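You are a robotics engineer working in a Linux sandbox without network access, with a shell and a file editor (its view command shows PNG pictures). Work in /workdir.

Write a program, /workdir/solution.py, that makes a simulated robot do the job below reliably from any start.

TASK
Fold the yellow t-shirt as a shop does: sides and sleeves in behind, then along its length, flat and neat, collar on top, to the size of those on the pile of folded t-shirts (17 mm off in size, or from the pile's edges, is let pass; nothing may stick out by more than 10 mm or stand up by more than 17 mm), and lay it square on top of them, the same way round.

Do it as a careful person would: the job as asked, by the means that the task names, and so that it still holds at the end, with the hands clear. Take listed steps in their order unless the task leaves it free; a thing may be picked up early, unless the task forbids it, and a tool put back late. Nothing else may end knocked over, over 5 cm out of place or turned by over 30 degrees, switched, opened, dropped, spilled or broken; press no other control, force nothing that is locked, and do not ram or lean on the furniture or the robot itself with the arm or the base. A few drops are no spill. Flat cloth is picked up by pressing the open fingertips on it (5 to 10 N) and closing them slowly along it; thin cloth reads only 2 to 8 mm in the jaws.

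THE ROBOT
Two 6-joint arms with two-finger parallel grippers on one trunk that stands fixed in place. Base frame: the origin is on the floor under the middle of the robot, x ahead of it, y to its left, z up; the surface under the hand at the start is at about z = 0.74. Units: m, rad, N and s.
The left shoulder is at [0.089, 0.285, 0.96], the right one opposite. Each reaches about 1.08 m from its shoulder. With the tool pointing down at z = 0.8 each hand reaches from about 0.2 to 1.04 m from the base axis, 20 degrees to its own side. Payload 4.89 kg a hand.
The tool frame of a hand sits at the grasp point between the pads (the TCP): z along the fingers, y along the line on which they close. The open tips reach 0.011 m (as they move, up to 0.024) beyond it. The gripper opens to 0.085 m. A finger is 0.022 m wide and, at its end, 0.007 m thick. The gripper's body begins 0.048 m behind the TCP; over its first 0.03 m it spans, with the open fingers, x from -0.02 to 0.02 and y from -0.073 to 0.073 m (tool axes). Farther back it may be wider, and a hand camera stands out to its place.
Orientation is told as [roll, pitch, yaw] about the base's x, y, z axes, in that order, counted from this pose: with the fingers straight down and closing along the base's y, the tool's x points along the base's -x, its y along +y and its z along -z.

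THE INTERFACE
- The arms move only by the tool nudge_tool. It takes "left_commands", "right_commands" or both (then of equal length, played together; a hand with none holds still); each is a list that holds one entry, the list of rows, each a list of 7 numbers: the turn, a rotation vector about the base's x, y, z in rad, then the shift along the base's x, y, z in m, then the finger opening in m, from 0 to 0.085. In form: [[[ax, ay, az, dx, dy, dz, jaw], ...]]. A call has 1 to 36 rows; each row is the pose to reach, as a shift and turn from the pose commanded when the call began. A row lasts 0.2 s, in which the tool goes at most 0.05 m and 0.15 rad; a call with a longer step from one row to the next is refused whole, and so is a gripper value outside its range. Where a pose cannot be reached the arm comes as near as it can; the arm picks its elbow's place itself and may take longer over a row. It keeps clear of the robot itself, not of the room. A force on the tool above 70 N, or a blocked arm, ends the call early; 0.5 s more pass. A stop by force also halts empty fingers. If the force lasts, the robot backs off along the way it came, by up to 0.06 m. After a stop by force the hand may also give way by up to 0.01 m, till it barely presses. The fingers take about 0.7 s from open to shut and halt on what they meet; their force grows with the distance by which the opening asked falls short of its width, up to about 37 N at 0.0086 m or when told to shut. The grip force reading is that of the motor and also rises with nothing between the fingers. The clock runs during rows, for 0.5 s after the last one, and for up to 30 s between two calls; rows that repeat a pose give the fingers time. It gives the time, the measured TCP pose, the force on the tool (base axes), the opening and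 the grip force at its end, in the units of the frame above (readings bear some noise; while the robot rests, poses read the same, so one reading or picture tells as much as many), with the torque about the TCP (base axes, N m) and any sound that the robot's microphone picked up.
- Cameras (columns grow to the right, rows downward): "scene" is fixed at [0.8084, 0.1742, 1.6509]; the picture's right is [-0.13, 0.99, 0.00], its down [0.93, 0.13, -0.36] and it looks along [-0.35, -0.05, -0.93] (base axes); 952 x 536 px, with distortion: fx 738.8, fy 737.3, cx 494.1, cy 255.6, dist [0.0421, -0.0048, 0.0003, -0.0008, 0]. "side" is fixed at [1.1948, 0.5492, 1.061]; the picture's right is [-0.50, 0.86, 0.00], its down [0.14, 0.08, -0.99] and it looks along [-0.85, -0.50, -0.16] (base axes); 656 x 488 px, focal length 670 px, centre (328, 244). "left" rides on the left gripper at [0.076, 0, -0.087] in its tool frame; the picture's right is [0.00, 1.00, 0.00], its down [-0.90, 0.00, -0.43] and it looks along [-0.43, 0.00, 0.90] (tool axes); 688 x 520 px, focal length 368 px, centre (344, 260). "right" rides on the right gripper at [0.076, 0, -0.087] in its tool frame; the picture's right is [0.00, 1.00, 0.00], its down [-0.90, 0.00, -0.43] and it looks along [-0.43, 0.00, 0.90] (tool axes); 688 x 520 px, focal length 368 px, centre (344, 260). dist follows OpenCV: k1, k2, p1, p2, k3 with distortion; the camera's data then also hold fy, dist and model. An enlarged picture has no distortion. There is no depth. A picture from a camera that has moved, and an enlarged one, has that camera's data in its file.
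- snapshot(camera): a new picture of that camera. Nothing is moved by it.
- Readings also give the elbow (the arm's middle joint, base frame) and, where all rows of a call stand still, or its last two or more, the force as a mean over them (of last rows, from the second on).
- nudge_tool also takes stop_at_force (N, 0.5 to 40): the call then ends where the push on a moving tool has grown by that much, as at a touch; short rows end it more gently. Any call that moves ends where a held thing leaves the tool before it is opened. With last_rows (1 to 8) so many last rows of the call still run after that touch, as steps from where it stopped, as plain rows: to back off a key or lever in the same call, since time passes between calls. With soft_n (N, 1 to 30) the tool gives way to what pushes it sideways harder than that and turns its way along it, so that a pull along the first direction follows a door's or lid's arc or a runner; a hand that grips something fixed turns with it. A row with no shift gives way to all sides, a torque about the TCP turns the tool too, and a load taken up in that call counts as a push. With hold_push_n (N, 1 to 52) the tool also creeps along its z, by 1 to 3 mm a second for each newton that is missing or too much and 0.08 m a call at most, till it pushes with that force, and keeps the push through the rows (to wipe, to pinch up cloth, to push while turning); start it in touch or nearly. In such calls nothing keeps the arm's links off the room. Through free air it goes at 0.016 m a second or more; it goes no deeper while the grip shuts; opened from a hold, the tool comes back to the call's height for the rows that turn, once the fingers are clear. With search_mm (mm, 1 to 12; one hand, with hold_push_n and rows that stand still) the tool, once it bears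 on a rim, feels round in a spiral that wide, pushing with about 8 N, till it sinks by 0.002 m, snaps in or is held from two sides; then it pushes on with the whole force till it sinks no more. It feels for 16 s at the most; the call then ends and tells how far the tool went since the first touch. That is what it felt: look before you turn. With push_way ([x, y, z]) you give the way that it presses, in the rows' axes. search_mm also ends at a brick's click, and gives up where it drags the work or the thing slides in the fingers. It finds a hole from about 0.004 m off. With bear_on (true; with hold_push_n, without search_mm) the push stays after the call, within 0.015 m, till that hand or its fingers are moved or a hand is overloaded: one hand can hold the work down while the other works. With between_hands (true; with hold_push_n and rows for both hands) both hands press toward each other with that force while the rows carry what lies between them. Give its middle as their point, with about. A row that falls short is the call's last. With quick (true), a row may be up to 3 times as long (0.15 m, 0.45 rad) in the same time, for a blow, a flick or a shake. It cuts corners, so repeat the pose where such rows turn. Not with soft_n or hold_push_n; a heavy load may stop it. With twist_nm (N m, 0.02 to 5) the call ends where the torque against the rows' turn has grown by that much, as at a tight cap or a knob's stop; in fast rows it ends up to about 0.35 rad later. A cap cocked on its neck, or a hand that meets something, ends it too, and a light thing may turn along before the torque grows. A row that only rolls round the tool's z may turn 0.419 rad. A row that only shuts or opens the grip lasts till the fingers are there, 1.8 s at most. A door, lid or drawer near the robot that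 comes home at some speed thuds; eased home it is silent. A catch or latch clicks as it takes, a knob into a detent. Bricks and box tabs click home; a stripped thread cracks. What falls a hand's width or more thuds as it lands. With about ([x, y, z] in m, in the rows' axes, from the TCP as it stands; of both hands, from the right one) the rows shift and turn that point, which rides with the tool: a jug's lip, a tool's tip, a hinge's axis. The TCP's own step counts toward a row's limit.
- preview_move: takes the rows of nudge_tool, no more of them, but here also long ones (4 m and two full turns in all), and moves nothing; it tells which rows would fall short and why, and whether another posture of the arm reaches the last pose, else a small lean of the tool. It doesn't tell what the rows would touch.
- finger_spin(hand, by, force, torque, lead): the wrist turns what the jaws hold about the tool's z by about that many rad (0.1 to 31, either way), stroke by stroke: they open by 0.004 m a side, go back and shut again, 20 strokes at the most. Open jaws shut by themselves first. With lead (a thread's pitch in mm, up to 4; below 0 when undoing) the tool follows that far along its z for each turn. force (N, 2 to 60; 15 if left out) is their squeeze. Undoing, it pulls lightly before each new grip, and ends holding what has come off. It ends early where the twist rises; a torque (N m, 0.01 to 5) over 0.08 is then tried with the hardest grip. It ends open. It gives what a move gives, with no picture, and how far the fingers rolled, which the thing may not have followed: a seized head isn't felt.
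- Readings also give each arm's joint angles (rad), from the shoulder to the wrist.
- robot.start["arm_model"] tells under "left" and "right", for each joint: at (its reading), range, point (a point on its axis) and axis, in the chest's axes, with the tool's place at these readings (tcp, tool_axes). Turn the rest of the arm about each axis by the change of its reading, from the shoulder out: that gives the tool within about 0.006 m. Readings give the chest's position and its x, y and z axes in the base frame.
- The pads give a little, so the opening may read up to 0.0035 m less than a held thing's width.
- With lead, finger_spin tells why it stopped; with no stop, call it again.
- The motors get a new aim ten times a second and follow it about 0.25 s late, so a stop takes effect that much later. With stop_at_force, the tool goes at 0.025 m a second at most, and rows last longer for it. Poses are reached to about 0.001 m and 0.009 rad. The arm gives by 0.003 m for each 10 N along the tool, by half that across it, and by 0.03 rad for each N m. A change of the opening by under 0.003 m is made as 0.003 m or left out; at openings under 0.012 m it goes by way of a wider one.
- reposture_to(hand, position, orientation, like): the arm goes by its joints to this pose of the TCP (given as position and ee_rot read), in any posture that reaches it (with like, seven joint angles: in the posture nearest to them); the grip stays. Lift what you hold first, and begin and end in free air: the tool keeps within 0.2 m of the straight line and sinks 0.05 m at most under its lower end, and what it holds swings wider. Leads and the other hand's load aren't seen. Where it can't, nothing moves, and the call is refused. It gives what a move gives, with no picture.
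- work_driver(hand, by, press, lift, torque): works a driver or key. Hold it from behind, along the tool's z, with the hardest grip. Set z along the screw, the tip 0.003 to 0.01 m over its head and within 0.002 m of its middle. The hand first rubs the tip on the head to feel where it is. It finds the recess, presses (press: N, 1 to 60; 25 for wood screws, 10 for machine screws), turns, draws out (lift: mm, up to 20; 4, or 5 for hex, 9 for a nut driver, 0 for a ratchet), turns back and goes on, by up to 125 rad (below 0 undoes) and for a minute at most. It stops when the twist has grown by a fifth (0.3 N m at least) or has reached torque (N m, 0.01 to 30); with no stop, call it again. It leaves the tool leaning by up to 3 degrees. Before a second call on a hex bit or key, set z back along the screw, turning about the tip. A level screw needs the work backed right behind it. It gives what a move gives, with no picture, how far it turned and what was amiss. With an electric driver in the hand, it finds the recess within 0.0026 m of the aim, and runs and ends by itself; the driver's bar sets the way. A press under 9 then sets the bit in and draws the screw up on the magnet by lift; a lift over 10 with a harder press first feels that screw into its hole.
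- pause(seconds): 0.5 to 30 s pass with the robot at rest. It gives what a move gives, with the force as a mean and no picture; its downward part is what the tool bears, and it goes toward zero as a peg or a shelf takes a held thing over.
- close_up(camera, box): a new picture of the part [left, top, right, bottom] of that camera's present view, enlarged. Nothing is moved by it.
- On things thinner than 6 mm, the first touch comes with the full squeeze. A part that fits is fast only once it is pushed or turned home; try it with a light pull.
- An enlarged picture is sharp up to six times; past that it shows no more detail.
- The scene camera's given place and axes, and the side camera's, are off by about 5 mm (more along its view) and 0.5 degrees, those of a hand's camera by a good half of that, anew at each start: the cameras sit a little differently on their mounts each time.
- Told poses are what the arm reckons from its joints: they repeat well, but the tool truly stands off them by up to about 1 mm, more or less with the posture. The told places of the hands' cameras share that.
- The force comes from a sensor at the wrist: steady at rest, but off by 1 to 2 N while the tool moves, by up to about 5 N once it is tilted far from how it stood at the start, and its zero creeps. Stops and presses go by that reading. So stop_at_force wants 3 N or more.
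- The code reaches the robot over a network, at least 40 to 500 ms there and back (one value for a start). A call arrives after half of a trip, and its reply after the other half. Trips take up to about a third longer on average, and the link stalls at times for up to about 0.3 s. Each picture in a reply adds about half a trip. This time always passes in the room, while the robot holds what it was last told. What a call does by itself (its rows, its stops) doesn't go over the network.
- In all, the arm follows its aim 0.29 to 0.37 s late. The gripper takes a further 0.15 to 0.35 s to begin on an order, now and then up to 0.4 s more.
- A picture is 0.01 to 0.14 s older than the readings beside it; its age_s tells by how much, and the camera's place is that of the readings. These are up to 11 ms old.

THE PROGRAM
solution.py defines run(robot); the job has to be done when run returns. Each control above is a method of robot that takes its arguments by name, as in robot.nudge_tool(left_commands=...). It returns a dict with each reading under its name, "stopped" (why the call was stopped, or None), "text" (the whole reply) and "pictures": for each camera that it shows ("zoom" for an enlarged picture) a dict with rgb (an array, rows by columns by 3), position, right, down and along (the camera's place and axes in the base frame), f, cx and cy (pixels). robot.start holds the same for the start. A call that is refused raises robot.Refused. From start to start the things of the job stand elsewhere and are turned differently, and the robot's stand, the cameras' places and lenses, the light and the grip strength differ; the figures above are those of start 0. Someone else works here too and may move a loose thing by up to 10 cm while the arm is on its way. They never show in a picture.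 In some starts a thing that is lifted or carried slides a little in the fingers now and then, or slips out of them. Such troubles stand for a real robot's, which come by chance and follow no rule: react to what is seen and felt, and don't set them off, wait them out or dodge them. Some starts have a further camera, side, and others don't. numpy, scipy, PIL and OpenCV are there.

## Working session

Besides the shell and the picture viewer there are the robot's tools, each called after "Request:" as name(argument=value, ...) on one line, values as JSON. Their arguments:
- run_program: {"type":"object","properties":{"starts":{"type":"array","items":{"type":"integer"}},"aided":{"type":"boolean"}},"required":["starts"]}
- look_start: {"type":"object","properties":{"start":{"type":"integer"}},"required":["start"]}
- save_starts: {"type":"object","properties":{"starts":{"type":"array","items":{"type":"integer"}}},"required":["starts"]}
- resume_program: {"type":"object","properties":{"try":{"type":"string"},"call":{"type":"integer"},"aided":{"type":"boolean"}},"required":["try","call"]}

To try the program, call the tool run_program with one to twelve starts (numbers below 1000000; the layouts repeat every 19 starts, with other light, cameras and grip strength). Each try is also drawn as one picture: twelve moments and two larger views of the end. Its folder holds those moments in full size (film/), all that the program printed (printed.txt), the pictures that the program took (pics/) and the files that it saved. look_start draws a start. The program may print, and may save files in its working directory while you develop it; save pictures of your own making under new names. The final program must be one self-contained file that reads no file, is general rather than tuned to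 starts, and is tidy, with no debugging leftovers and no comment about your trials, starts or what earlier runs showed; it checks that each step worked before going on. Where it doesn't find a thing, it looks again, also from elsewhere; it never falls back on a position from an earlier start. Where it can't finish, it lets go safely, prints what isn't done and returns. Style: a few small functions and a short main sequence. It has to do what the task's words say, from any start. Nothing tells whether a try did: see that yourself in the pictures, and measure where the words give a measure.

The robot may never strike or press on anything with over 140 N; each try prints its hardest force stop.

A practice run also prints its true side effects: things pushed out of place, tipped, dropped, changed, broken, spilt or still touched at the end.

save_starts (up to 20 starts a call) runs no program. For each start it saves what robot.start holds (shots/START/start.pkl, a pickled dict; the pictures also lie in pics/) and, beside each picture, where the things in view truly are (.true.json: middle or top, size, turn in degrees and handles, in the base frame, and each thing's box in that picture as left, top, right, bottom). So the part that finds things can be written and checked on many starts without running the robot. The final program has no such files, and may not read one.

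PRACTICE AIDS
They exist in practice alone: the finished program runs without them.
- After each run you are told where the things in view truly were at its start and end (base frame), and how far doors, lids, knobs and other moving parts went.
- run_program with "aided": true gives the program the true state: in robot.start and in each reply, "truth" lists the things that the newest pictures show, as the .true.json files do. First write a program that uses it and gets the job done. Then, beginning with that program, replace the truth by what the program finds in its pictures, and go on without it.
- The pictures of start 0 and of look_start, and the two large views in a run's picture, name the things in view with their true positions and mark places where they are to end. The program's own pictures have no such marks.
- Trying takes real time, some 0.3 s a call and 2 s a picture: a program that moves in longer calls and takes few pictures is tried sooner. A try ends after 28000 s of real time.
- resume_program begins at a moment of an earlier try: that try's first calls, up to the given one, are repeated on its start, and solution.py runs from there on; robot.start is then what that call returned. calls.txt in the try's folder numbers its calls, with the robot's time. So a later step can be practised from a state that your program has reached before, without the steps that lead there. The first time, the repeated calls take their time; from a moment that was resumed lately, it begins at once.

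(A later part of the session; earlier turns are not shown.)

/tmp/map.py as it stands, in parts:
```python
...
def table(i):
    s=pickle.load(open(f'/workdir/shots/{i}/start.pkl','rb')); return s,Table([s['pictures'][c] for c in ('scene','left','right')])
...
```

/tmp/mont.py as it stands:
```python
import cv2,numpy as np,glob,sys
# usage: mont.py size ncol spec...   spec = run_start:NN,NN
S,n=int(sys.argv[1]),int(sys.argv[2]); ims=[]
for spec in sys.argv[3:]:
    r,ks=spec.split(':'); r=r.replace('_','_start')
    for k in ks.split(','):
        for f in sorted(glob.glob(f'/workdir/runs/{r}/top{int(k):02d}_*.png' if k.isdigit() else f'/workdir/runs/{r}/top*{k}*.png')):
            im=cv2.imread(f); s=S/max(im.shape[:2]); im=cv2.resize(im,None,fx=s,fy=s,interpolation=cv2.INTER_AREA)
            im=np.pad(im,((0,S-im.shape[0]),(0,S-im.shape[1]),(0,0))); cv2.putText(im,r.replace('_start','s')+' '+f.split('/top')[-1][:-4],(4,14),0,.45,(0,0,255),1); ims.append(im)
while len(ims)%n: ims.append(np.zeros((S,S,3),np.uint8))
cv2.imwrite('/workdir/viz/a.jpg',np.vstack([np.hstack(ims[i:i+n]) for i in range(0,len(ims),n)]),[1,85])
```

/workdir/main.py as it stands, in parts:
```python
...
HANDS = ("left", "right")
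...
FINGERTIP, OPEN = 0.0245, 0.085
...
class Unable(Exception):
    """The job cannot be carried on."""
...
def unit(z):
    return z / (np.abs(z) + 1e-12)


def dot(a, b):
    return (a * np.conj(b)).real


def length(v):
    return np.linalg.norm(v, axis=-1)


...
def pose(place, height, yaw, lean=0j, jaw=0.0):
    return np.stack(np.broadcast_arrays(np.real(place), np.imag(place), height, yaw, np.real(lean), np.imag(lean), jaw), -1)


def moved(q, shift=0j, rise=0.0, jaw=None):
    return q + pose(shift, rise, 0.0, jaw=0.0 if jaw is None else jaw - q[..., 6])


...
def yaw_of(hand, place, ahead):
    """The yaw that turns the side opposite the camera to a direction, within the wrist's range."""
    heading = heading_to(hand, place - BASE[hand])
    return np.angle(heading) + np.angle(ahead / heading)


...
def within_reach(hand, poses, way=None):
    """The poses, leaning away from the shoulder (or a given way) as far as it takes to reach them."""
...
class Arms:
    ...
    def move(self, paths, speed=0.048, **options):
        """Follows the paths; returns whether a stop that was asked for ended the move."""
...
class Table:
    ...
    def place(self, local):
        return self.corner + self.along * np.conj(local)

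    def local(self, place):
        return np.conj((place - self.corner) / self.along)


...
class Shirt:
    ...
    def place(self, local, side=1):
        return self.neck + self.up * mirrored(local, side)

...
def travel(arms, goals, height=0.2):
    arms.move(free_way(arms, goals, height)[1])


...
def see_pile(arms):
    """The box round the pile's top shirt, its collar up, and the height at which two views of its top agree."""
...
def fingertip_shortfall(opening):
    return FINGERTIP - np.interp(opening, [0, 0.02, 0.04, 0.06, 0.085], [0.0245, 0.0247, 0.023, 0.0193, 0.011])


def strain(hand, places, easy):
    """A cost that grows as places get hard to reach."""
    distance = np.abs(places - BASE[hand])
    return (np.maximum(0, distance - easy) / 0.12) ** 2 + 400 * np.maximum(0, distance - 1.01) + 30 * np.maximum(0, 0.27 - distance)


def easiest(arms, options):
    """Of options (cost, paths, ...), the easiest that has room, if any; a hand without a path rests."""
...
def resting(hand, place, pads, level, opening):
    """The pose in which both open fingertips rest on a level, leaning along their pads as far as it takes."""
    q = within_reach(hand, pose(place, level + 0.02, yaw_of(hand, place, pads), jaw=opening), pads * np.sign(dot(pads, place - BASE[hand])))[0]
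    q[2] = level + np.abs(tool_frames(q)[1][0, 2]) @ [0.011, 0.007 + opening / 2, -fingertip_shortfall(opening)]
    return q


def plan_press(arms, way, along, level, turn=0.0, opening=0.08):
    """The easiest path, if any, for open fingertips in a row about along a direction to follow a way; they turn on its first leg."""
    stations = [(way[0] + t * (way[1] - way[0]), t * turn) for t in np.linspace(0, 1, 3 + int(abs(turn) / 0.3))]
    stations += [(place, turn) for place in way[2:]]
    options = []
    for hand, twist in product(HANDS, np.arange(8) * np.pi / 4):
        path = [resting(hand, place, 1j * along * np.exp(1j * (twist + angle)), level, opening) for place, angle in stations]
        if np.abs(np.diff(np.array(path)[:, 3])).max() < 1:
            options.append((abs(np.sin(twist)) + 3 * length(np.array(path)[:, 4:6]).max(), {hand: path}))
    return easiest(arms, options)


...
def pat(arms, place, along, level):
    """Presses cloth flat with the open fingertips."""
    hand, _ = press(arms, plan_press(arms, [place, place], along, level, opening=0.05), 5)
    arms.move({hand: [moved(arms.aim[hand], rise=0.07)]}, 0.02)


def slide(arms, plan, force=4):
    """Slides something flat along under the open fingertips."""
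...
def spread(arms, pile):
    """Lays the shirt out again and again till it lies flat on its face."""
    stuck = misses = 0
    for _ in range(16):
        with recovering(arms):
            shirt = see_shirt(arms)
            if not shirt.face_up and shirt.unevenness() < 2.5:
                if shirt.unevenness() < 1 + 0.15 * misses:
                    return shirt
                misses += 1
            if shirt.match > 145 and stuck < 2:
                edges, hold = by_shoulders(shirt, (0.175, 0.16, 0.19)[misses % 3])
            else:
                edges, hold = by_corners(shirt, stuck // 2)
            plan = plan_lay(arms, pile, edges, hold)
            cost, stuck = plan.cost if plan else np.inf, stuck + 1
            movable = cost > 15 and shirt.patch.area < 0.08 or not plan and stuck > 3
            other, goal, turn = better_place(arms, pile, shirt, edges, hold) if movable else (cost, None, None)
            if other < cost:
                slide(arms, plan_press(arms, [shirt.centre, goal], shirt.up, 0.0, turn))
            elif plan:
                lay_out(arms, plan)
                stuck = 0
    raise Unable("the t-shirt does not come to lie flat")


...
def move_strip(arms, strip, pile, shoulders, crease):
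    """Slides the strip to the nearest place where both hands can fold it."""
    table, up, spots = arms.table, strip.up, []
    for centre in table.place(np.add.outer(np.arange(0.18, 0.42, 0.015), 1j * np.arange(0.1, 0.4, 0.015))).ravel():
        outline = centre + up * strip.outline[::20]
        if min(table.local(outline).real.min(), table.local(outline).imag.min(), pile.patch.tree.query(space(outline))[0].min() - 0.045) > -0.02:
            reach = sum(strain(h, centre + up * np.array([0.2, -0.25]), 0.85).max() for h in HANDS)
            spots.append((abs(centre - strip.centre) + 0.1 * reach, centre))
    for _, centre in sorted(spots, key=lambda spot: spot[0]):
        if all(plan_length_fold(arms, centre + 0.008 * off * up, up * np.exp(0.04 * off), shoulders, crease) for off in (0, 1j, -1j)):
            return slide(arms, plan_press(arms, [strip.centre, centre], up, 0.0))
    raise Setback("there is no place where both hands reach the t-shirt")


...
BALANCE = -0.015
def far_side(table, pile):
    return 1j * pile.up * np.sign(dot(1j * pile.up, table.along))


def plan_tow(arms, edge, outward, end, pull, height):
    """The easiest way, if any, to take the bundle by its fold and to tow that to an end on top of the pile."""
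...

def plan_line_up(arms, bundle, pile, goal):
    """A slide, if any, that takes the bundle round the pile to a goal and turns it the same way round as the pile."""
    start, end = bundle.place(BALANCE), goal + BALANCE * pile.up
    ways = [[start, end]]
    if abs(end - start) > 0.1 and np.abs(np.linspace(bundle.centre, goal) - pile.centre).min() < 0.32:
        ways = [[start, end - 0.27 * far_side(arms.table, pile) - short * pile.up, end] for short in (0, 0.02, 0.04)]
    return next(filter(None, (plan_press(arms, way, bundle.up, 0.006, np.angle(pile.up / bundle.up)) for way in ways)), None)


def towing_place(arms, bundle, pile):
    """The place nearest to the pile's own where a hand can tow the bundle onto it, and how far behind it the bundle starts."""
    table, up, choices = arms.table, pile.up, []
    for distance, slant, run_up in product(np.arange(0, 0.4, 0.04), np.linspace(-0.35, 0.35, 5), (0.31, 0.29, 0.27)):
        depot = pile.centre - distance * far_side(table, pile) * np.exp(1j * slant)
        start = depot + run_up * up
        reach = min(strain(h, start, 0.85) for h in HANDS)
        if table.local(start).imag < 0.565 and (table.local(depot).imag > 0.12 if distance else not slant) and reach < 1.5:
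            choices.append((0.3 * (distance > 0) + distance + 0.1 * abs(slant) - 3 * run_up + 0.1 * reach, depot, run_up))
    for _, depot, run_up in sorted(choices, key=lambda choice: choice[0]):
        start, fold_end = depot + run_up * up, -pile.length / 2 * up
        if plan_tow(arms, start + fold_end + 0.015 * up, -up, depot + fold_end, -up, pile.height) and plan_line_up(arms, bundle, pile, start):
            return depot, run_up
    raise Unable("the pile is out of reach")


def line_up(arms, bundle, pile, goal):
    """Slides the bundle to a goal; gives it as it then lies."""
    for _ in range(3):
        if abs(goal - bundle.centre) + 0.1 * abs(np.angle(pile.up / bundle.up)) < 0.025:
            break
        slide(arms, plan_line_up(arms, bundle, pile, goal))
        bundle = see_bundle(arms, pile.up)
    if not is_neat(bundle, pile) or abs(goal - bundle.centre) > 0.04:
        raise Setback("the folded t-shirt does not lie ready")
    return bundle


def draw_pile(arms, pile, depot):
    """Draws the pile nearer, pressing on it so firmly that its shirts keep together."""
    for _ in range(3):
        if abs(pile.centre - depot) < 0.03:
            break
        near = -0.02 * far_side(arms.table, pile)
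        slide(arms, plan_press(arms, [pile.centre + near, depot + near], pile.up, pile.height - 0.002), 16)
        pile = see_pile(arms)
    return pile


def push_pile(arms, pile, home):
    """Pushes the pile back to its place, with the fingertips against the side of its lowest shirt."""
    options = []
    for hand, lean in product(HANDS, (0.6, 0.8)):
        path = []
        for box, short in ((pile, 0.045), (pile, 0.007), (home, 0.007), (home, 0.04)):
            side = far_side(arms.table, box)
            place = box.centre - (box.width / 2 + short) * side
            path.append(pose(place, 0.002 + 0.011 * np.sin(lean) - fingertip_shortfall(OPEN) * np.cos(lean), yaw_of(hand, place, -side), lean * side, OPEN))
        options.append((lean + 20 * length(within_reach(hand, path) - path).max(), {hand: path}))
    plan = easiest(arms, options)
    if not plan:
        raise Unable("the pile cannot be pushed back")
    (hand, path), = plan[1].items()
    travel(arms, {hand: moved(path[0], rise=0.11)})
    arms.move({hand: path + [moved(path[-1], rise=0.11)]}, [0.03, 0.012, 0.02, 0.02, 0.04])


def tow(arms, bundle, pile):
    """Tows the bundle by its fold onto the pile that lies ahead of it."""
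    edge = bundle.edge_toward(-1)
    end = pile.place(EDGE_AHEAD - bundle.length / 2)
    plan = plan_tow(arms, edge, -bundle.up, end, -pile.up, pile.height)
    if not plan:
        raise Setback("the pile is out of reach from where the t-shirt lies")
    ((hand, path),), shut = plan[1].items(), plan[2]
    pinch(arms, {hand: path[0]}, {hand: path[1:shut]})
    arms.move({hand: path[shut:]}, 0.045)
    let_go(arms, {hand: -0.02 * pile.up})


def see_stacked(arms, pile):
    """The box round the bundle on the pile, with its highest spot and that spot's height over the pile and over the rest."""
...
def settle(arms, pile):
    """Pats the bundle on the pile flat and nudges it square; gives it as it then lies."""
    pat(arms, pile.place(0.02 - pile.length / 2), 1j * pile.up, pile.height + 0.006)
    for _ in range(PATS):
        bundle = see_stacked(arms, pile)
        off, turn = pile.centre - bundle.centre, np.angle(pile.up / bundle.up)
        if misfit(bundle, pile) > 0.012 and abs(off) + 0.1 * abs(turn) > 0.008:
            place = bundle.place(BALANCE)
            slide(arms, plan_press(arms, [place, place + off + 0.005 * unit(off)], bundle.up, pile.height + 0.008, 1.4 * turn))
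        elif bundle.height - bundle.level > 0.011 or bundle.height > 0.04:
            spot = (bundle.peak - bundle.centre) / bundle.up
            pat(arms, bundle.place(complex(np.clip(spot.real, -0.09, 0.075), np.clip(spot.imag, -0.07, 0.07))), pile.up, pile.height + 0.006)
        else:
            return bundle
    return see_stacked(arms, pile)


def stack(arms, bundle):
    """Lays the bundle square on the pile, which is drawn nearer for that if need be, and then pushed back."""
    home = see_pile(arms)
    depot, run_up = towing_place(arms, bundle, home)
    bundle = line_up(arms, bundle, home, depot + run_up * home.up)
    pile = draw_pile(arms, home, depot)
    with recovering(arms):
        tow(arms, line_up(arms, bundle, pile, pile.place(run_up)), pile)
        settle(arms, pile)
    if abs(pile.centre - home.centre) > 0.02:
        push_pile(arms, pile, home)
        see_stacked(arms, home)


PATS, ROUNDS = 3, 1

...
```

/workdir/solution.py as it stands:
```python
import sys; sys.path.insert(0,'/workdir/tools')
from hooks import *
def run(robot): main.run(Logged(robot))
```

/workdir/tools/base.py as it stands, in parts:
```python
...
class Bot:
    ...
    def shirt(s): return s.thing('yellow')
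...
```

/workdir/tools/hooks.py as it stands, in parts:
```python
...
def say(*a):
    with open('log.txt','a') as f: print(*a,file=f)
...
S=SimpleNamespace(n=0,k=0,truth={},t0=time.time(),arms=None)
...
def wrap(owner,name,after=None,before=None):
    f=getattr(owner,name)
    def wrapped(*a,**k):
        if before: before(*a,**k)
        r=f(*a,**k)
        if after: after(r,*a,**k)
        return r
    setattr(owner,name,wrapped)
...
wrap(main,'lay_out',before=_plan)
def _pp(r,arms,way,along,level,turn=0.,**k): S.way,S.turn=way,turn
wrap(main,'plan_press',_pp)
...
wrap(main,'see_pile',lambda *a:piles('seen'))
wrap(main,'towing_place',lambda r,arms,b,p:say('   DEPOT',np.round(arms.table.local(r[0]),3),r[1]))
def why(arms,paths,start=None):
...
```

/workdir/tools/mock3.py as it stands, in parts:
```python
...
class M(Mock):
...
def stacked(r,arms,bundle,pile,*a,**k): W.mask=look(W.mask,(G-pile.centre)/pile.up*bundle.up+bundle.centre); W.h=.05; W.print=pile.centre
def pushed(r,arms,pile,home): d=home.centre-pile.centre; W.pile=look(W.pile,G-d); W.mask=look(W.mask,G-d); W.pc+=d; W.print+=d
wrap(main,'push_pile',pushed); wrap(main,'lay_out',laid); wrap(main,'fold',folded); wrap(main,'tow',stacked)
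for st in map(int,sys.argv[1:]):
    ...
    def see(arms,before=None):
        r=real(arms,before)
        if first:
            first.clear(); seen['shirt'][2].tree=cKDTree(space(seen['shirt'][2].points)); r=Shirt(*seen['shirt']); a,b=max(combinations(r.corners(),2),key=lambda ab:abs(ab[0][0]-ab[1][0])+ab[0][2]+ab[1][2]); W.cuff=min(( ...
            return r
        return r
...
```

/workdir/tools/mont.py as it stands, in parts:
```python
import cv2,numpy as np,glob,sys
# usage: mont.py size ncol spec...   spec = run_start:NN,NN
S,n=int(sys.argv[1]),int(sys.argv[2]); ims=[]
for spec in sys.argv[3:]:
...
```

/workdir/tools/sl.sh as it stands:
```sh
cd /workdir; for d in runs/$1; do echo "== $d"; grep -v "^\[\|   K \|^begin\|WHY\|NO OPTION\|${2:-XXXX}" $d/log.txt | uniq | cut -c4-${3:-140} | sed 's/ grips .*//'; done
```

```bash
cd /workdir; python3 - <<'E'
s=open('main.py').read()
def rep(a,b,n=1):
    global s
    assert s.count(a)==n,(s.count(a),a)
    s=s.replace(a,b)
rep('''        reach = min(strain(h, start, 0.85) for h in HANDS)
        if table.local(start).imag < 0.565 and (table.local(depot).imag > 0.12 if distance else not slant) and reach < 1.5:
''','''        reach, apart = min(strain(h, start, 0.85) for h in HANDS), (start - np.linspace(pile.centre, depot)) / up
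        clear = np.all((apart.real > 0.245) | (np.abs(apart.imag) > 0.205)) and table.local(start).imag < 0.565
        if clear and (table.local(depot).imag > 0.12 if distance else not slant) and reach < 1.5:
''')
open('main.py','w').write(s)
E
(python3 tools/mock3.py 7 > /tmp/m2.txt 2>&1 &  python3 tools/mock3.py 10 > /tmp/m8.txt 2>&1; wait); grep -h "=====\|PRINT\|DEPOT\|SLIDE\|Error\|NOROOM\|REACH\|PILE " /tmp/m2.txt /tmp/m8.txt | cut -c1-130
```

```text
===== 7 clock 141.5 cpu 10
  1    PILE (0.92-0.339j) local (0.686+0.293j) yaw -161.9 size 0.219 0.179 h 0.034
  1    PILE (0.92-0.339j) local (0.686+0.293j) yaw -161.9 size 0.219 0.179 h 0.034
  1    PRINT Not done: the pile is out of reach
===== 10 clock 127.3 cpu 8
  1    PILE (0.926+0.24j) local (0.631+0.284j) yaw -120.5 size 0.216 0.175 h 0.034
  1    PILE (0.926+0.24j) local (0.631+0.284j) yaw -120.5 size 0.216 0.175 h 0.034
  1    PRINT Not done: the pile is out of reach
```

```bash
cd /workdir; python3 - <<'E'
s=open('main.py').read()
def rep(a,b,n=1):
    global s
    assert s.count(a)==n,(s.count(a),a)
    s=s.replace(a,b)
def between(a,b,new):
    global s
    i=s.index(a); j=s.index(b,i); s=s[:i]+new+s[j:]
between("def plan_press(","    options = []\n    for hand, twist in product(HANDS, np.arange(8)",'''def plan_press(arms, place, goal, along, level, turn=0.0, opening=0.08):
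    """The easiest path, if any, for open fingertips in a row about along a direction to go from a place to a goal and to turn."""
    stations = [(place + t * (goal - place), t * turn) for t in np.linspace(0, 1, 3 + int(abs(turn) / 0.3))]
''')
rep("path = [resting(hand, place, 1j * along * np.exp(1j * (twist + angle)), level, opening) for place, angle in stations]","path = [resting(hand, spot, 1j * along * np.exp(1j * (twist + angle)), level, opening) for spot, angle in stations]")
rep("plan_press(arms, [place, place], along","plan_press(arms, place, place, along")
rep("[shirt.centre, goal], shirt.up","shirt.centre, goal, shirt.up")
rep("[strip.centre, centre], up","strip.centre, centre, up")
rep("[pile.centre + near, depot + near]","pile.centre + near, depot + near")
rep("[place, place + off + 0.005 * unit(off)]","place, place + off + 0.005 * unit(off)")
between("def plan_line_up(","def line_up(",'''def plan_shift(arms, bundle, goal, up):
    """A slide, if any, that takes the bundle to a goal and turns its collar a given way."""
    return plan_press(arms, bundle.place(BALANCE), goal + BALANCE * up, bundle.up, 0.006, np.angle(up / bundle.up))


def plan_stacking(arms, bundle, pile):
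    """Where the pile has to come for a hand to tow the bundle onto it, where the bundle waits meanwhile, and its run-up."""
    def apart(a, b):
        return np.all((np.abs(dot(a - b, up)) > 0.245) | (np.abs(dot(a - b, side)) > 0.205))

    table, up, side, choices = arms.table, pile.up, far_side(arms.table, pile), []
    for nearer, forward, run_up, aside in product(np.arange(0, 0.4, 0.04), (0, 0.05, 0.1, 0.15), (0.31, 0.29, 0.27), (0, 0.09, 0.18, 0.27)):
        depot = pile.centre - nearer * side - forward * up
        start = depot + run_up * up
        wait = start - aside * (side + 0.12 * up)
        clear = apart(wait, np.linspace(pile.centre, depot)) and apart(np.linspace(wait, start), depot)
        clear = clear and np.abs(np.linspace(bundle.centre, wait) - pile.centre).min() > min(0.3, abs(bundle.centre - pile.centre) - 0.01)
        on_table = table.local(depot).imag > min(0.13, table.local(pile.centre).imag - 0.001) and table.local(np.r_[start, wait]).imag.max() < 0.56
        reach = min(strain(h, start, 0.85) for h in HANDS)
        if clear and on_table and reach < 1.5:
            moves = 0.1 * np.count_nonzero([nearer + forward, nearer, forward, aside])
            choices.append((moves + nearer + forward + 0.2 * aside - 3 * run_up + 0.1 * reach, depot, wait, run_up))
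    for _, depot, wait, run_up in sorted(choices, key=lambda choice: choice[0]):
        start, fold_end = depot + run_up * up, -pile.length / 2 * up
        if (plan_tow(arms, start + fold_end + 0.015 * up, -up, depot + fold_end, -up, pile.height)
                and plan_shift(arms, bundle, wait, up) and plan_press(arms, wait, start, up, 0.006)):
            return depot, wait, run_up
    raise Unable("the pile is out of reach")


''')
rep("slide(arms, plan_line_up(arms, bundle, pile, goal))","slide(arms, plan_shift(arms, bundle, goal, pile.up))")
between("def push_pile(","def tow(",'''def push(arms, pile, way, distance):
    """Pushes the pile along one of its axes, with the fingertips against the edge of its lowest shirt."""
    edge = pile.centre - way * (abs(dot(way, pile.up)) * pile.length + abs(dot(way, 1j * pile.up)) * pile.width + 0.014) / 2
    options = []
    for hand, lean in product(HANDS, (0.6, 0.8)):
        height = 0.002 + 0.011 * np.sin(lean) - fingertip_shortfall(OPEN) * np.cos(lean)
        places = edge + way * np.array([-0.04, 0, distance, distance - 0.035])
        path = list(pose(places, height, np.unwrap(yaw_of(hand, places, -way)), lean * way, OPEN))
        options.append((lean + 20 * length(within_reach(hand, path) - path).max(), {hand: path}))
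    plan = easiest(arms, options)
    if not plan:
        raise Unable("the pile cannot be pushed back to its place")
    (hand, path), = plan[1].items()
    travel(arms, {hand: moved(path[0], rise=0.11)})
    arms.move({hand: path + [moved(path[-1], rise=0.11)]}, [0.03, 0.012, 0.02, 0.02, 0.04])


def push_back(arms, pile, home, see):
    """Pushes the pile back to its place, looking at it anew after each push."""
    for _ in range(4):
        way = max((far_side(arms.table, pile), pile.up), key=lambda way: dot(home - pile.centre, way))
        distance = dot(home - pile.centre, way)
        if distance < 0.012 or abs(home - pile.centre) < 0.022:
            break
        push(arms, pile, way, distance)
        pile.centre += distance * way
        pile = see(pile)
    return pile


''')
between("def stack(arms","PATS, ROUNDS",'''def follow_stack(arms, pile, offset):
    """The pile, placed by the bundle that lies on it at a known offset."""
    bundle = see_stacked(arms, pile)
    pile.centre, pile.up = bundle.centre - offset * bundle.up, bundle.up
    return pile


def stack(arms, bundle):
    """Lays the bundle square on the pile, which is drawn nearer for that if need be, and then pushed back."""
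    pile = see_pile(arms)
    home, (depot, wait, run_up) = pile.centre, plan_stacking(arms, bundle, pile)
    bundle = line_up(arms, bundle, pile, wait)
    pile = draw_pile(arms, pile, depot)
    tow(arms, line_up(arms, bundle, pile, pile.place(run_up)), pile)
    offset = (settle(arms, pile).centre - pile.centre) / pile.up
    push_back(arms, pile, home, lambda pile: follow_stack(arms, pile, offset))


''')
open('main.py','w').write(s)
h=open('tools/hooks.py').read()
h=h.replace("def _pp(r,arms,way,along,level,turn=0.,**k): S.way,S.turn=way,turn","def _pp(r,arms,a,b,along,level,turn=0.,**k): S.way,S.turn=[a,b],turn")
h=h.replace("wrap(main,'towing_place',lambda r,arms,b,p:say('   DEPOT',np.round(arms.table.local(r[0]),3),r[1]))","wrap(main,'plan_stacking',lambda r,arms,b,p:say('   DEPOT',np.round(arms.table.local(np.array(r[:2])),3),r[2]))\nwrap(main,'push',before=lambda arms,p,way,d:say('   PUSH',np.round(arms.table.local(p.centre),3),np.round(np.conj(way/arms.table.along),2),round(d,3)))")
open('tools/hooks.py','w').write(h)
m=open('tools/mock3.py').read()
m=m.replace("def pushed(r,arms,pile,home): d=home.centre-pile.centre;","def pushed(r,arms,pile,way,dist): d=way*dist;").replace("'push_pile'","'push'")
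open('tools/mock3.py','w').write(m)
E
sed -i 's/if abs(pile.centre - depot) < 0.03:/if abs(pile.centre - depot) < 0.025:/' main.py
(python3 tools/mock3.py 7 6 18 9 12 2 > /tmp/m2.txt 2>&1 &  python3 tools/mock3.py 10 4 8 5 13 3 > /tmp/m8.txt 2>&1; wait); grep -h "=====\|PRINT\|DEPOT\|SLIDE\|Error\|NOROOM\|REACH\|PUSH" /tmp/m2.txt /tmp/m8.txt | cut -c7-110
```

```text
7 clock 252.9 cpu 21
 DEPOT [0.655+0.198j 0.479+0.527j] 0.29
 SLIDE [0.22+0.29j 0.47+0.51j] 1.8 4 {'right': 'lean 0.00'}
 SLIDE [0.67+0.3j 0.64+0.2j] 0.0 16 {'right': 'lean 0.00'}
 SLIDE [0.47+0.51j 0.74+0.46j] -0.0 4 {'right': 'lean 0.06'}
 PUSH (0.655+0.198j) (0.31+0.95j) 0.1
6 clock 234.1 cpu 21
 DEPOT [0.728+0.237j 0.586+0.509j] 0.27
 SLIDE [0.22+0.29j 0.58+0.49j] 1.63 4 {'right': 'lean 0.00'}
 SLIDE [0.58+0.49j 0.76+0.49j] 0.0 4 {'right': 'lean 0.12'}
18 clock 246.4 cpu 21
 SLIDE [0.3 +0.26j 0.24+0.1j ] 0.0 4 {'right': 'lean 0.00'}
 DEPOT [0.634+0.282j 0.367+0.523j] 0.27
 SLIDE [0.13+0.09j 0.37+0.51j] 1.67 4 {'right': 'lean 0.00'}
 SLIDE [0.37+0.51j 0.64+0.54j] -0.0 4 {'right': 'lean 0.14'}
9 clock 295.1 cpu 55
 SLIDE [0.37+0.27j 0.22+0.22j] 0.0 4 {'right': 'lean 0.00'}
 SLIDE [0.22+0.22j 0.22+0.22j] 0.52 4 {'right': 'lean 0.00'}
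 SLIDE [0.33+0.24j 0.26+0.1j ] 0.0 4 {'right': 'lean 0.00'}
 DEPOT [0.507+0.256j 0.595+0.554j] 0.31
 SLIDE [0.15+0.09j 0.59+0.54j] 1.95 4 {'right': 'lean 0.00'}
 SLIDE [0.68+0.21j 0.49+0.26j] 0.0 16 {'right': 'lean 0.00'}
 PUSH (0.506+0.256j) (0.96-0.28j) 0.201
12 clock 256.2 cpu 27
 DEPOT [0.305+0.203j 0.402+0.497j] 0.31
 SLIDE [0.2+0.21j 0.4+0.48j] 2.5 4 {'right': 'lean 0.22'}
 SLIDE [0.66+0.19j 0.29+0.21j] 0.0 16 {'left': 'lean 0.00'}
 PUSH (0.305+0.202j) (0.95-0.31j) 0.36
 PUSH (0.647+0.089j) (0.32+0.95j) 0.101
2 clock 244.6 cpu 23
 DEPOT [0.329+0.242j 0.412+0.541j] 0.31
 SLIDE [0.2 +0.22j 0.41+0.53j] 2.28 4 {'right': 'lean 0.14'}
 SLIDE [0.62+0.16j 0.31+0.25j] 0.0 16 {'left': 'lean 0.00'}
 PUSH (0.328+0.242j) (0.96-0.27j) 0.32
10 clock 264.1 cpu 25
 DEPOT [0.553+0.15j  0.354+0.449j] 0.27
 SLIDE [0.2 +0.22j 0.35+0.43j] 2.26 4 {'right': 'lean 0.00'}
 SLIDE [0.61+0.29j 0.53+0.15j] 0.0 16 {'left': 'lean 0.00'}
 SLIDE [0.35+0.43j 0.62+0.4j ] -0.0 4 {'left': 'lean 0.32'}
 PUSH (0.553+0.149j) (0.26+0.97j) 0.151
 PUSH (0.591+0.294j) (0.97-0.26j) 0.041
4 clock 248.4 cpu 24
 DEPOT [0.348+0.28j  0.401+0.545j] 0.27
 SLIDE [0.19+0.2j  0.4 +0.53j] 2.28 4 {'right': 'lean 0.22'}
 SLIDE [0.6 +0.23j 0.33+0.28j] 0.0 16 {'left': 'lean 0.00'}
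 PUSH (0.348+0.28j) (0.98-0.2j) 0.28
8 clock 246.8 cpu 22
 SLIDE [0.3 +0.26j 0.24+0.1j ] 0.0 4 {'right': 'lean 0.00'}
 DEPOT [0.694+0.274j 0.458+0.495j] 0.29
 SLIDE [0.13+0.09j 0.46+0.48j] 1.43 4 {'right': 'lean 0.00'}
 SLIDE [0.46+0.48j 0.63+0.54j] 0.0 4 {'right': 'lean 0.12'}
5 clock 241.9 cpu 20
 SLIDE [0.34+0.27j 0.3 +0.1j ] 0.0 4 {'right': 'lean 0.00'}
 DEPOT [0.691+0.185j 0.477+0.413j] 0.31
 SLIDE [0.19+0.08j 0.48+0.4j ] 1.28 4 {'right': 'lean 0.00'}
 SLIDE [0.48+0.4j  0.56+0.45j] 0.0 4 {'right': 'lean 0.00'}
13 clock 232.6 cpu 23
 DEPOT [0.474+0.145j 0.378+0.439j] 0.31
 SLIDE [0.2 +0.2j  0.38+0.42j] 1.86 4 {'right': 'lean 0.00'}
 SLIDE [0.65+0.2j  0.46+0.14j] 0.0 16 {'left': 'lean 0.00'}
 PUSH (0.475+0.144j) (0.95+0.31j) 0.2
3 clock 237.6 cpu 24
 DEPOT [0.444+0.17j  0.389+0.475j] 0.31
 SLIDE [0.22+0.2j  0.39+0.46j] 2.01 4 {'right': 'lean 0.05'}
 SLIDE [0.7 +0.22j 0.42+0.17j] 0.0 16 {'left': 'lean 0.01'}
 PUSH (0.443+0.17j) (0.98+0.18j) 0.28
```

Request:
run_program(starts=[1,3,10,7,8,12], aided=true)

```text
start 1: the program ran to its end; ended at 194 s after 90 calls; force stops 0; side effects: tee pile was pushed out of place; picture: runs/042_start1/film.png
truly, at the start (base frame, m): yellow t-shirt middle [0.739, 0.079, 0.766], its own corners (two of the hem, then the upper outer ends) [[0.742, 0.06, 0.741], [0.776, 0.118, 0.741], [0.797, 0.155, 0.745], [0.707, -0.015, 0.741]], the middle of its top edge [0.839, 0.135, 0.741], 24% lying open; folded blue t-shirt middle [0.946, 0.327, 0.771], turned -128.0 degrees
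truly, at the end (base frame, m): yellow t-shirt middle [0.963, -0.141, 0.753], its own corners (two of the hem, then the upper outer ends) [[1.023, -0.18, 0.749], [0.994, -0.195, 0.748], [1.011, -0.122, 0.761], [0.954, -0.166, 0.745]], the middle of its top edge [1.046, -0.206, 0.742], 27% lying open

start 3: the program ran to its end; ended at 272 s after 114 calls; force stops 0; side effects: tee pile was pushed out of place; picture: runs/042_start3/film.png
truly, at the start (base frame, m): yellow t-shirt middle [0.713, 0.102, 0.766], its own corners (two of the hem, then the upper outer ends) [[0.718, 0.084, 0.741], [0.744, 0.146, 0.741], [0.759, 0.185, 0.745], [0.694, 0.005, 0.741]], the middle of its top edge [0.804, 0.171, 0.741], 24% lying open
truly, at the end (base frame, m): yellow t-shirt middle [0.911, -0.094, 0.754], its own corners (two of the hem, then the upper outer ends) [[0.949, -0.15, 0.749], [0.942, -0.154, 0.749], [0.971, -0.112, 0.767], [0.911, -0.089, 0.748]], the middle of its top edge [0.979, -0.176, 0.742], 27% lying open

start 10: the program ran to its end; ended at 281 s after 105 calls; force stops 0; side effects: none; picture: runs/042_start10/film.png
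truly, at the start (base frame, m): yellow t-shirt middle [0.639, 0.127, 0.766], its own corners (two of the hem, then the upper outer ends) [[0.65, 0.111, 0.741], [0.654, 0.178, 0.741], [0.656, 0.22, 0.745], [0.653, 0.029, 0.741]], the middle of its top edge [0.703, 0.222, 0.741], 24% lying open
truly, at the end (base frame, m): yellow t-shirt middle [0.669, 0.033, 0.749], its own corners (two of the hem, then the upper outer ends) [[0.478, -0.031, 0.761], [0.452, -0.028, 0.756], [0.792, 0.026, 0.755], [0.754, 0.072, 0.764]], the middle of its top edge [0.837, 0.102, 0.747], 48% lying open

start 7: the program ran to its end; ended at 274 s after 117 calls; force stops 0; side effects: none; picture: runs/042_start7/film.png
truly, at the start (base frame, m): yellow t-shirt middle [0.575, -0.216, 0.766], its own corners (two of the hem, then the upper outer ends) [[0.563, -0.231, 0.741], [0.629, -0.218, 0.741], [0.67, -0.21, 0.745], [0.484, -0.254, 0.741]], the middle of its top edge [0.684, -0.255, 0.741], 24% lying open
truly, at the end (base frame, m): yellow t-shirt middle [0.705, -0.57, 0.755], its own corners (two of the hem, then the upper outer ends) [[0.733, -0.638, 0.755], [0.723, -0.673, 0.758], [0.775, -0.574, 0.761], [0.716, -0.541, 0.753]], the middle of its top edge [0.71, -0.635, 0.767], 23% lying open

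start 8: the program ran to its end; ended at 302 s after 152 calls; force stops 0; side effects: none; picture: runs/042_start8/film.png
truly, at the start (base frame, m): yellow t-shirt middle [0.655, -0.515, 0.766], its own corners (two of the hem, then the upper outer ends) [[0.657, -0.534, 0.741], [0.695, -0.479, 0.741], [0.719, -0.444, 0.745], [0.616, -0.606, 0.741]], the middle of its top edge [0.76, -0.467, 0.741], 24% lying open
truly, at the end (base frame, m): yellow t-shirt middle [0.976, -0.514, 0.795], its own corners (two of the hem, then the upper outer ends) [[0.971, -0.558, 0.787], [0.912, -0.554, 0.789], [0.985, -0.551, 0.809], [1.018, -0.542, 0.796]], the middle of its top edge [0.961, -0.621, 0.789], 28% lying open

start 12: the program ran to its end; ended at 218 s after 90 calls; force stops 0; side effects: tee pile was pushed out of place; picture: runs/042_start12/film.png
truly, at the start (base frame, m): yellow t-shirt middle [0.781, 0.021, 0.766], its own corners (two of the hem, then the upper outer ends) [[0.784, 0.002, 0.741], [0.815, 0.061, 0.741], [0.835, 0.099, 0.745], [0.753, -0.074, 0.741]], the middle of its top edge [0.878, 0.081, 0.741], 24% lying open
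truly, at the end (base frame, m): yellow t-shirt middle [0.956, -0.148, 0.753], its own corners (two of the hem, then the upper outer ends) [[1.014, -0.163, 0.749], [0.99, -0.199, 0.749], [1.004, -0.142, 0.762], [0.969, -0.111, 0.749]], the middle of its top edge [1.049, -0.194, 0.747], 28% lying open
```

```bash
cd /workdir; bash tools/sl.sh '042_*' 'PILES\|MARKS\|PINCH' 150
```

```text
== runs/042_start1
PILE (0.945+0.331j) local (0.717+0.188j) yaw -127.2 size 0.217 0.176 h 0.036
SHIRT area 0.035 up False score 99 uneven 18.94 collar 0.52 at (0.4+0.22j) dir 82
PLAN cost 0.03 end (0.44+0.33j) forward 35
SHIRT area 0.098 up True score 224 uneven 10.60 collar 0.87 at (0.35+0.27j) dir 174
PLAN cost 5.35 end (0.4+0.33j) forward 35
SHIRT area 0.136 up False score 291 uneven 0.77 collar 0.87 at (0.31+0.24j) dir 32
SHIRT area 0.107 up False score 209 uneven 3.87 collar 0.64 at (0.29+0.27j) dir 32
SHIRT area 0.073 up False score 105 uneven 8.36 collar 0.73 at (0.31+0.24j) dir 33
BOX strip 0.427 x 0.180 extent [-0.219 -0.094  0.093] top 0.781 local (0.313+0.236j)
BOX bundle 0.212 x 0.183 extent [-0.108 -0.098  0.095] top 0.783 local (0.183+0.161j)
PILE (0.945+0.331j) local (0.717+0.188j) yaw -127.2 size 0.217 0.176 h 0.036
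DEPOT [0.36 +0.237j 0.402+0.544j] 0.31
SLIDE [0.2+0.17j 0.4+0.53j] 2.26 4 {'right': 'lean 0.20'}
BOX lined 0.212 x 0.189 extent [-0.109 -0.097  0.098] top 0.783 local (0.397+0.546j)
SLIDE [0.7 +0.19j 0.34+0.24j] 0.0 16 {'left': 'lean 0.00'}
PRINT Setback: stopped in row 3 (left hand): the held thing left the tool; the commanded pose is now the measured one
== runs/042_start10
PILE (0.927+0.24j) local (0.631+0.285j) yaw -120.4 size 0.218 0.176 h 0.028
SHIRT area 0.035 up False score 97 uneven 18.94 collar 0.57 at (0.35+0.16j) dir 57
PLAN cost 0.02 end (0.4+0.27j) forward 20
SHIRT area 0.093 up True score 179 uneven 10.52 collar 0.61 at (0.29+0.23j) dir 152
PLAN cost 5.81 end (0.4+0.31j) forward 25
SHIRT area 0.133 up False score 190 uneven 1.47 collar 0.59 at (0.3+0.25j) dir 22
PLAN cost 4.93 end (0.12+0.27j) forward -176
SHIRT area 0.134 up True score 218 uneven 2.48 collar 0.47 at (0.27+0.29j) dir -175
PLAN cost 5.24 end (0.4+0.31j) forward 29
SHIRT area 0.131 up False score 176 uneven 1.48 collar 0.58 at (0.29+0.25j) dir 28
PLAN cost 6.90 end (0.1+0.27j) forward 180
SHIRT area 0.138 up True score 244 uneven 1.53 collar 0.47 at (0.24+0.27j) dir 179
PLAN cost 5.81 end (0.4+0.29j) forward 25
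SHIRT area 0.137 up False score 253 uneven 1.09 collar 0.60 at (0.3+0.23j) dir 24
SHIRT area 0.100 up False score 134 uneven 4.42 collar 0.62 at (0.28+0.28j) dir 20
SHIRT area 0.070 up False score 63 uneven 8.05 collar 0.00 at (0.29+0.24j) dir 16
PRINT Setback: the t-shirt has shifted
== runs/042_start12
PILE (0.949+0.267j) local (0.678+0.184j) yaw -116.7 size 0.216 0.175 h 0.036
SHIRT area 0.035 up False score 102 uneven 18.94 collar 0.55 at (0.39+0.24j) dir 79
PLAN cost 0.02 end (0.38+0.33j) forward 35
SHIRT area 0.099 up True score 195 uneven 10.41 collar 0.53 at (0.27+0.27j) dir 170
PLAN cost 7.83 end (0.38+0.33j) forward 35
SHIRT area 0.139 up False score 241 uneven 0.90 collar 0.51 at (0.27+0.25j) dir 33
SHIRT area 0.108 up False score 170 uneven 4.15 collar 0.53 at (0.25+0.28j) dir 33
SHIRT area 0.076 up False score 100 uneven 8.01 collar 0.50 at (0.27+0.24j) dir 34
BOX strip 0.426 x 0.187 extent [-0.218 -0.105  0.097] top 0.781 local (0.265+0.243j)
BOX bundle 0.225 x 0.191 extent [-0.114 -0.097  0.098] top 0.779 local (0.131+0.161j)
PILE (0.95+0.267j) local (0.679+0.185j) yaw -116.7 size 0.217 0.176 h 0.034
DEPOT [0.305+0.203j 0.403+0.498j] 0.31
SLIDE [0.14+0.17j 0.4 +0.48j] 2.47 4 {'right': 'lean 0.22'}
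BOX lined 0.227 x 0.190 extent [-0.116 -0.097  0.098] top 0.778 local (0.39+0.493j)
SLIDE [0.66+0.19j 0.29+0.21j] 0.0 16 {'left': 'lean 0.00'}
PRINT Setback: stopped in row 3 (left hand): the held thing left the tool; the commanded pose is now the measured one
== runs/042_start3
PILE (0.97+0.314j) local (0.718+0.218j) yaw -144.6 size 0.217 0.175 h 0.032
SHIRT area 0.034 up False score 98 uneven 18.94 collar 0.54 at (0.39+0.18j) dir 76
PLAN cost 0.00 end (0.42+0.33j) forward 36
SHIRT area 0.094 up True score 187 uneven 10.37 collar 0.94 at (0.31+0.27j) dir 166
PLAN cost 6.15 end (0.4+0.33j) forward 36
SHIRT area 0.131 up False score 189 uneven 1.90 collar 0.58 at (0.31+0.24j) dir 33
PLAN cost 6.88 end (0.1+0.27j) forward -174
SHIRT area 0.133 up True score 246 uneven 0.78 collar 0.90 at (0.23+0.3j) dir -172
PLAN cost 5.22 end (0.38+0.33j) forward 36
SHIRT area 0.139 up False score 295 uneven 0.53 collar 0.92 at (0.26+0.25j) dir 33
SHIRT area 0.108 up False score 210 uneven 3.75 collar 0.86 at (0.24+0.28j) dir 33
SHIRT area 0.073 up False score 113 uneven 8.39 collar 0.83 at (0.26+0.25j) dir 35
BOX strip 0.435 x 0.176 extent [-0.219 -0.096  0.093] top 0.781 local (0.261+0.249j)
BOX bundle 0.215 x 0.178 extent [-0.109 -0.092  0.09 ] top 0.776 local (0.132+0.174j)
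PILE (0.971+0.314j) local (0.718+0.218j) yaw -144.9 size 0.218 0.177 h 0.030
DEPOT [0.443+0.168j 0.387+0.473j] 0.31
SLIDE [0.14+0.18j 0.39+0.46j] 1.97 4 {'right': 'lean 0.04'}
BOX lined 0.213 x 0.183 extent [-0.109 -0.096  0.093] top 0.776 local (0.382+0.468j)
SLIDE [0.7 +0.21j 0.42+0.16j] 0.0 16 {'left': 'lean 0.00'}
PRINT Setback: stopped in row 4 (left hand): the held thing left the tool; the commanded pose is now the measured one
== runs/042_start7
PILE (0.918-0.339j) local (0.684+0.293j) yaw -161.4 size 0.218 0.177 h 0.032
SHIRT area 0.034 up False score 95 uneven 18.94 collar 0.60 at (0.34+0.17j) dir 91
PLAN cost 1.14 end (0.5+0.27j) forward 0
SHIRT area 0.117 up False score 130 uneven 2.31 collar 0.48 at (0.34+0.26j) dir -24
PLAN cost 0.19 end (0.18+0.29j) forward 165
SHIRT area 0.090 up False score 200 uneven 7.97 collar 0.37 at (0.26+0.25j) dir 13
PLAN cost 0.15 end (0.16+0.29j) forward 165
SHIRT area 0.139 up True score 226 uneven 1.00 collar 0.45 at (0.28+0.26j) dir 166
PLAN cost 2.24 end (0.44+0.27j) forward -5
SHIRT area 0.142 up False score 315 uneven 0.52 collar 0.89 at (0.3+0.27j) dir -3
SHIRT area 0.101 up False score 197 uneven 4.69 collar 0.67 at (0.3+0.33j) dir -4
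SHIRT area 0.073 up False score 113 uneven 8.69 collar 0.67 at (0.28+0.29j) dir -3
SHIRT area 0.068 up False score 104 uneven 9.04 collar 0.67 at (0.29+0.28j) dir -3
BOX strip 0.424 x 0.163 extent [-0.224 -0.085  0.083] top 0.784 local (0.295+0.285j)
BOX bundle 0.197 x 0.167 extent [-0.101 -0.089  0.085] top 0.798 local (0.142+0.296j)
PILE (0.918-0.339j) local (0.684+0.293j) yaw -161.6 size 0.217 0.176 h 0.034
DEPOT [0.652+0.198j 0.478+0.528j] 0.29
SLIDE [0.16+0.29j 0.47+0.51j] 1.74 4 {'right': 'lean 0.00'}
NOROOM travel<look_down_on<see_yellow ({'left': {'span': 0.472, 'roll': 0.32, 'wall': 0.934, 'table': 0.05}, 'right': {'span': 0.762, 'roll': 0.21,
PRINT Setback: no room for a move
== runs/042_start8
PILE (0.978-0.524j) local (0.692+0.274j) yaw 166.7 size 0.221 0.179 h 0.032
SHIRT area 0.035 up False score 95 uneven 18.94 collar 0.59 at (0.37+0.26j) dir 55
PLAN cost 5.05 end (0.4+0.23j) forward 5
SHIRT area 0.099 up True score 186 uneven 9.83 collar 0.69 at (0.28+0.23j) dir 141
PLAN cost 13.37 end (0.42+0.27j) forward 5
SHIRT area 0.136 up False score 216 uneven 0.97 collar 0.48 at (0.3+0.26j) dir 7
SHIRT area 0.105 up False score 147 uneven 3.85 collar 0.49 at (0.28+0.31j) dir 3
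SHIRT area 0.079 up False score 112 uneven 6.93 collar 0.50 at (0.28+0.27j) dir -1
SHIRT area 0.071 up False score 105 uneven 9.33 collar 0.50 at (0.29+0.26j) dir -3
BOX strip 0.430 x 0.179 extent [-0.218 -0.099  0.096] top 0.784 local (0.284+0.26j)
SLIDE [0.28+0.26j 0.26+0.1j ] 0.0 4 {'right': 'lean 0.00'}
BOX bundle 0.225 x 0.185 extent [-0.115 -0.098  0.101] top 0.783 local (0.077+0.116j)
PILE (0.978-0.524j) local (0.692+0.274j) yaw 166.8 size 0.222 0.181 h 0.030
DEPOT [0.692+0.274j 0.456+0.495j] 0.29
SLIDE [0.09+0.12j 0.46+0.48j] 1.44 4 {'right': 'lean 0.00'}
BOX lined 0.233 x 0.187 extent [-0.12  -0.094  0.101] top 0.783 local (0.456+0.498j)
SLIDE [0.46+0.48j 0.63+0.54j] 0.01 4 {'right': 'lean 0.11'}
BOX lined 0.234 x 0.190 extent [-0.12  -0.097  0.104] top 0.783 local (0.621+0.556j)
BOX onpile 0.237 x 0.186 extent [-0.121 -0.098  0.097] top 0.822 local (0.698+0.275j)
RESULT off (-0.5+5.5j) turn 4.1 misfit 16 peak 69 at (46+58j) level 34
SLIDE [0.7 +0.26j 0.69+0.26j] -0.1 4 {'right': 'lean 0.11'}
BOX onpile 0.239 x 0.187 extent [-0.122 -0.099  0.098] top 0.823 local (0.697+0.276j)
RESULT off (0.4+5.2j) turn 3.7 misfit 16 peak 68 at (31+60j) level 34
SLIDE [0.7 +0.26j 0.69+0.26j] -0.09 4 {'right': 'lean 0.11'}
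BOX onpile 0.239 x 0.187 extent [-0.122 -0.099  0.1  ] top 0.823 local (0.696+0.276j)
RESULT off (0.6+4.4j) turn 3.4 misfit 15 peak 68 at (31+59j) level 34
SLIDE [0.7 +0.26j 0.69+0.26j] -0.08 4 {'right': 'lean 0.11'}
BOX onpile 0.240 x 0.186 extent [-0.123 -0.098  0.102] top 0.823 local (0.694+0.276j)
RESULT off (1.4+2.5j) turn 3.2 misfit 15 peak 69 at (14+56j) level 33
```

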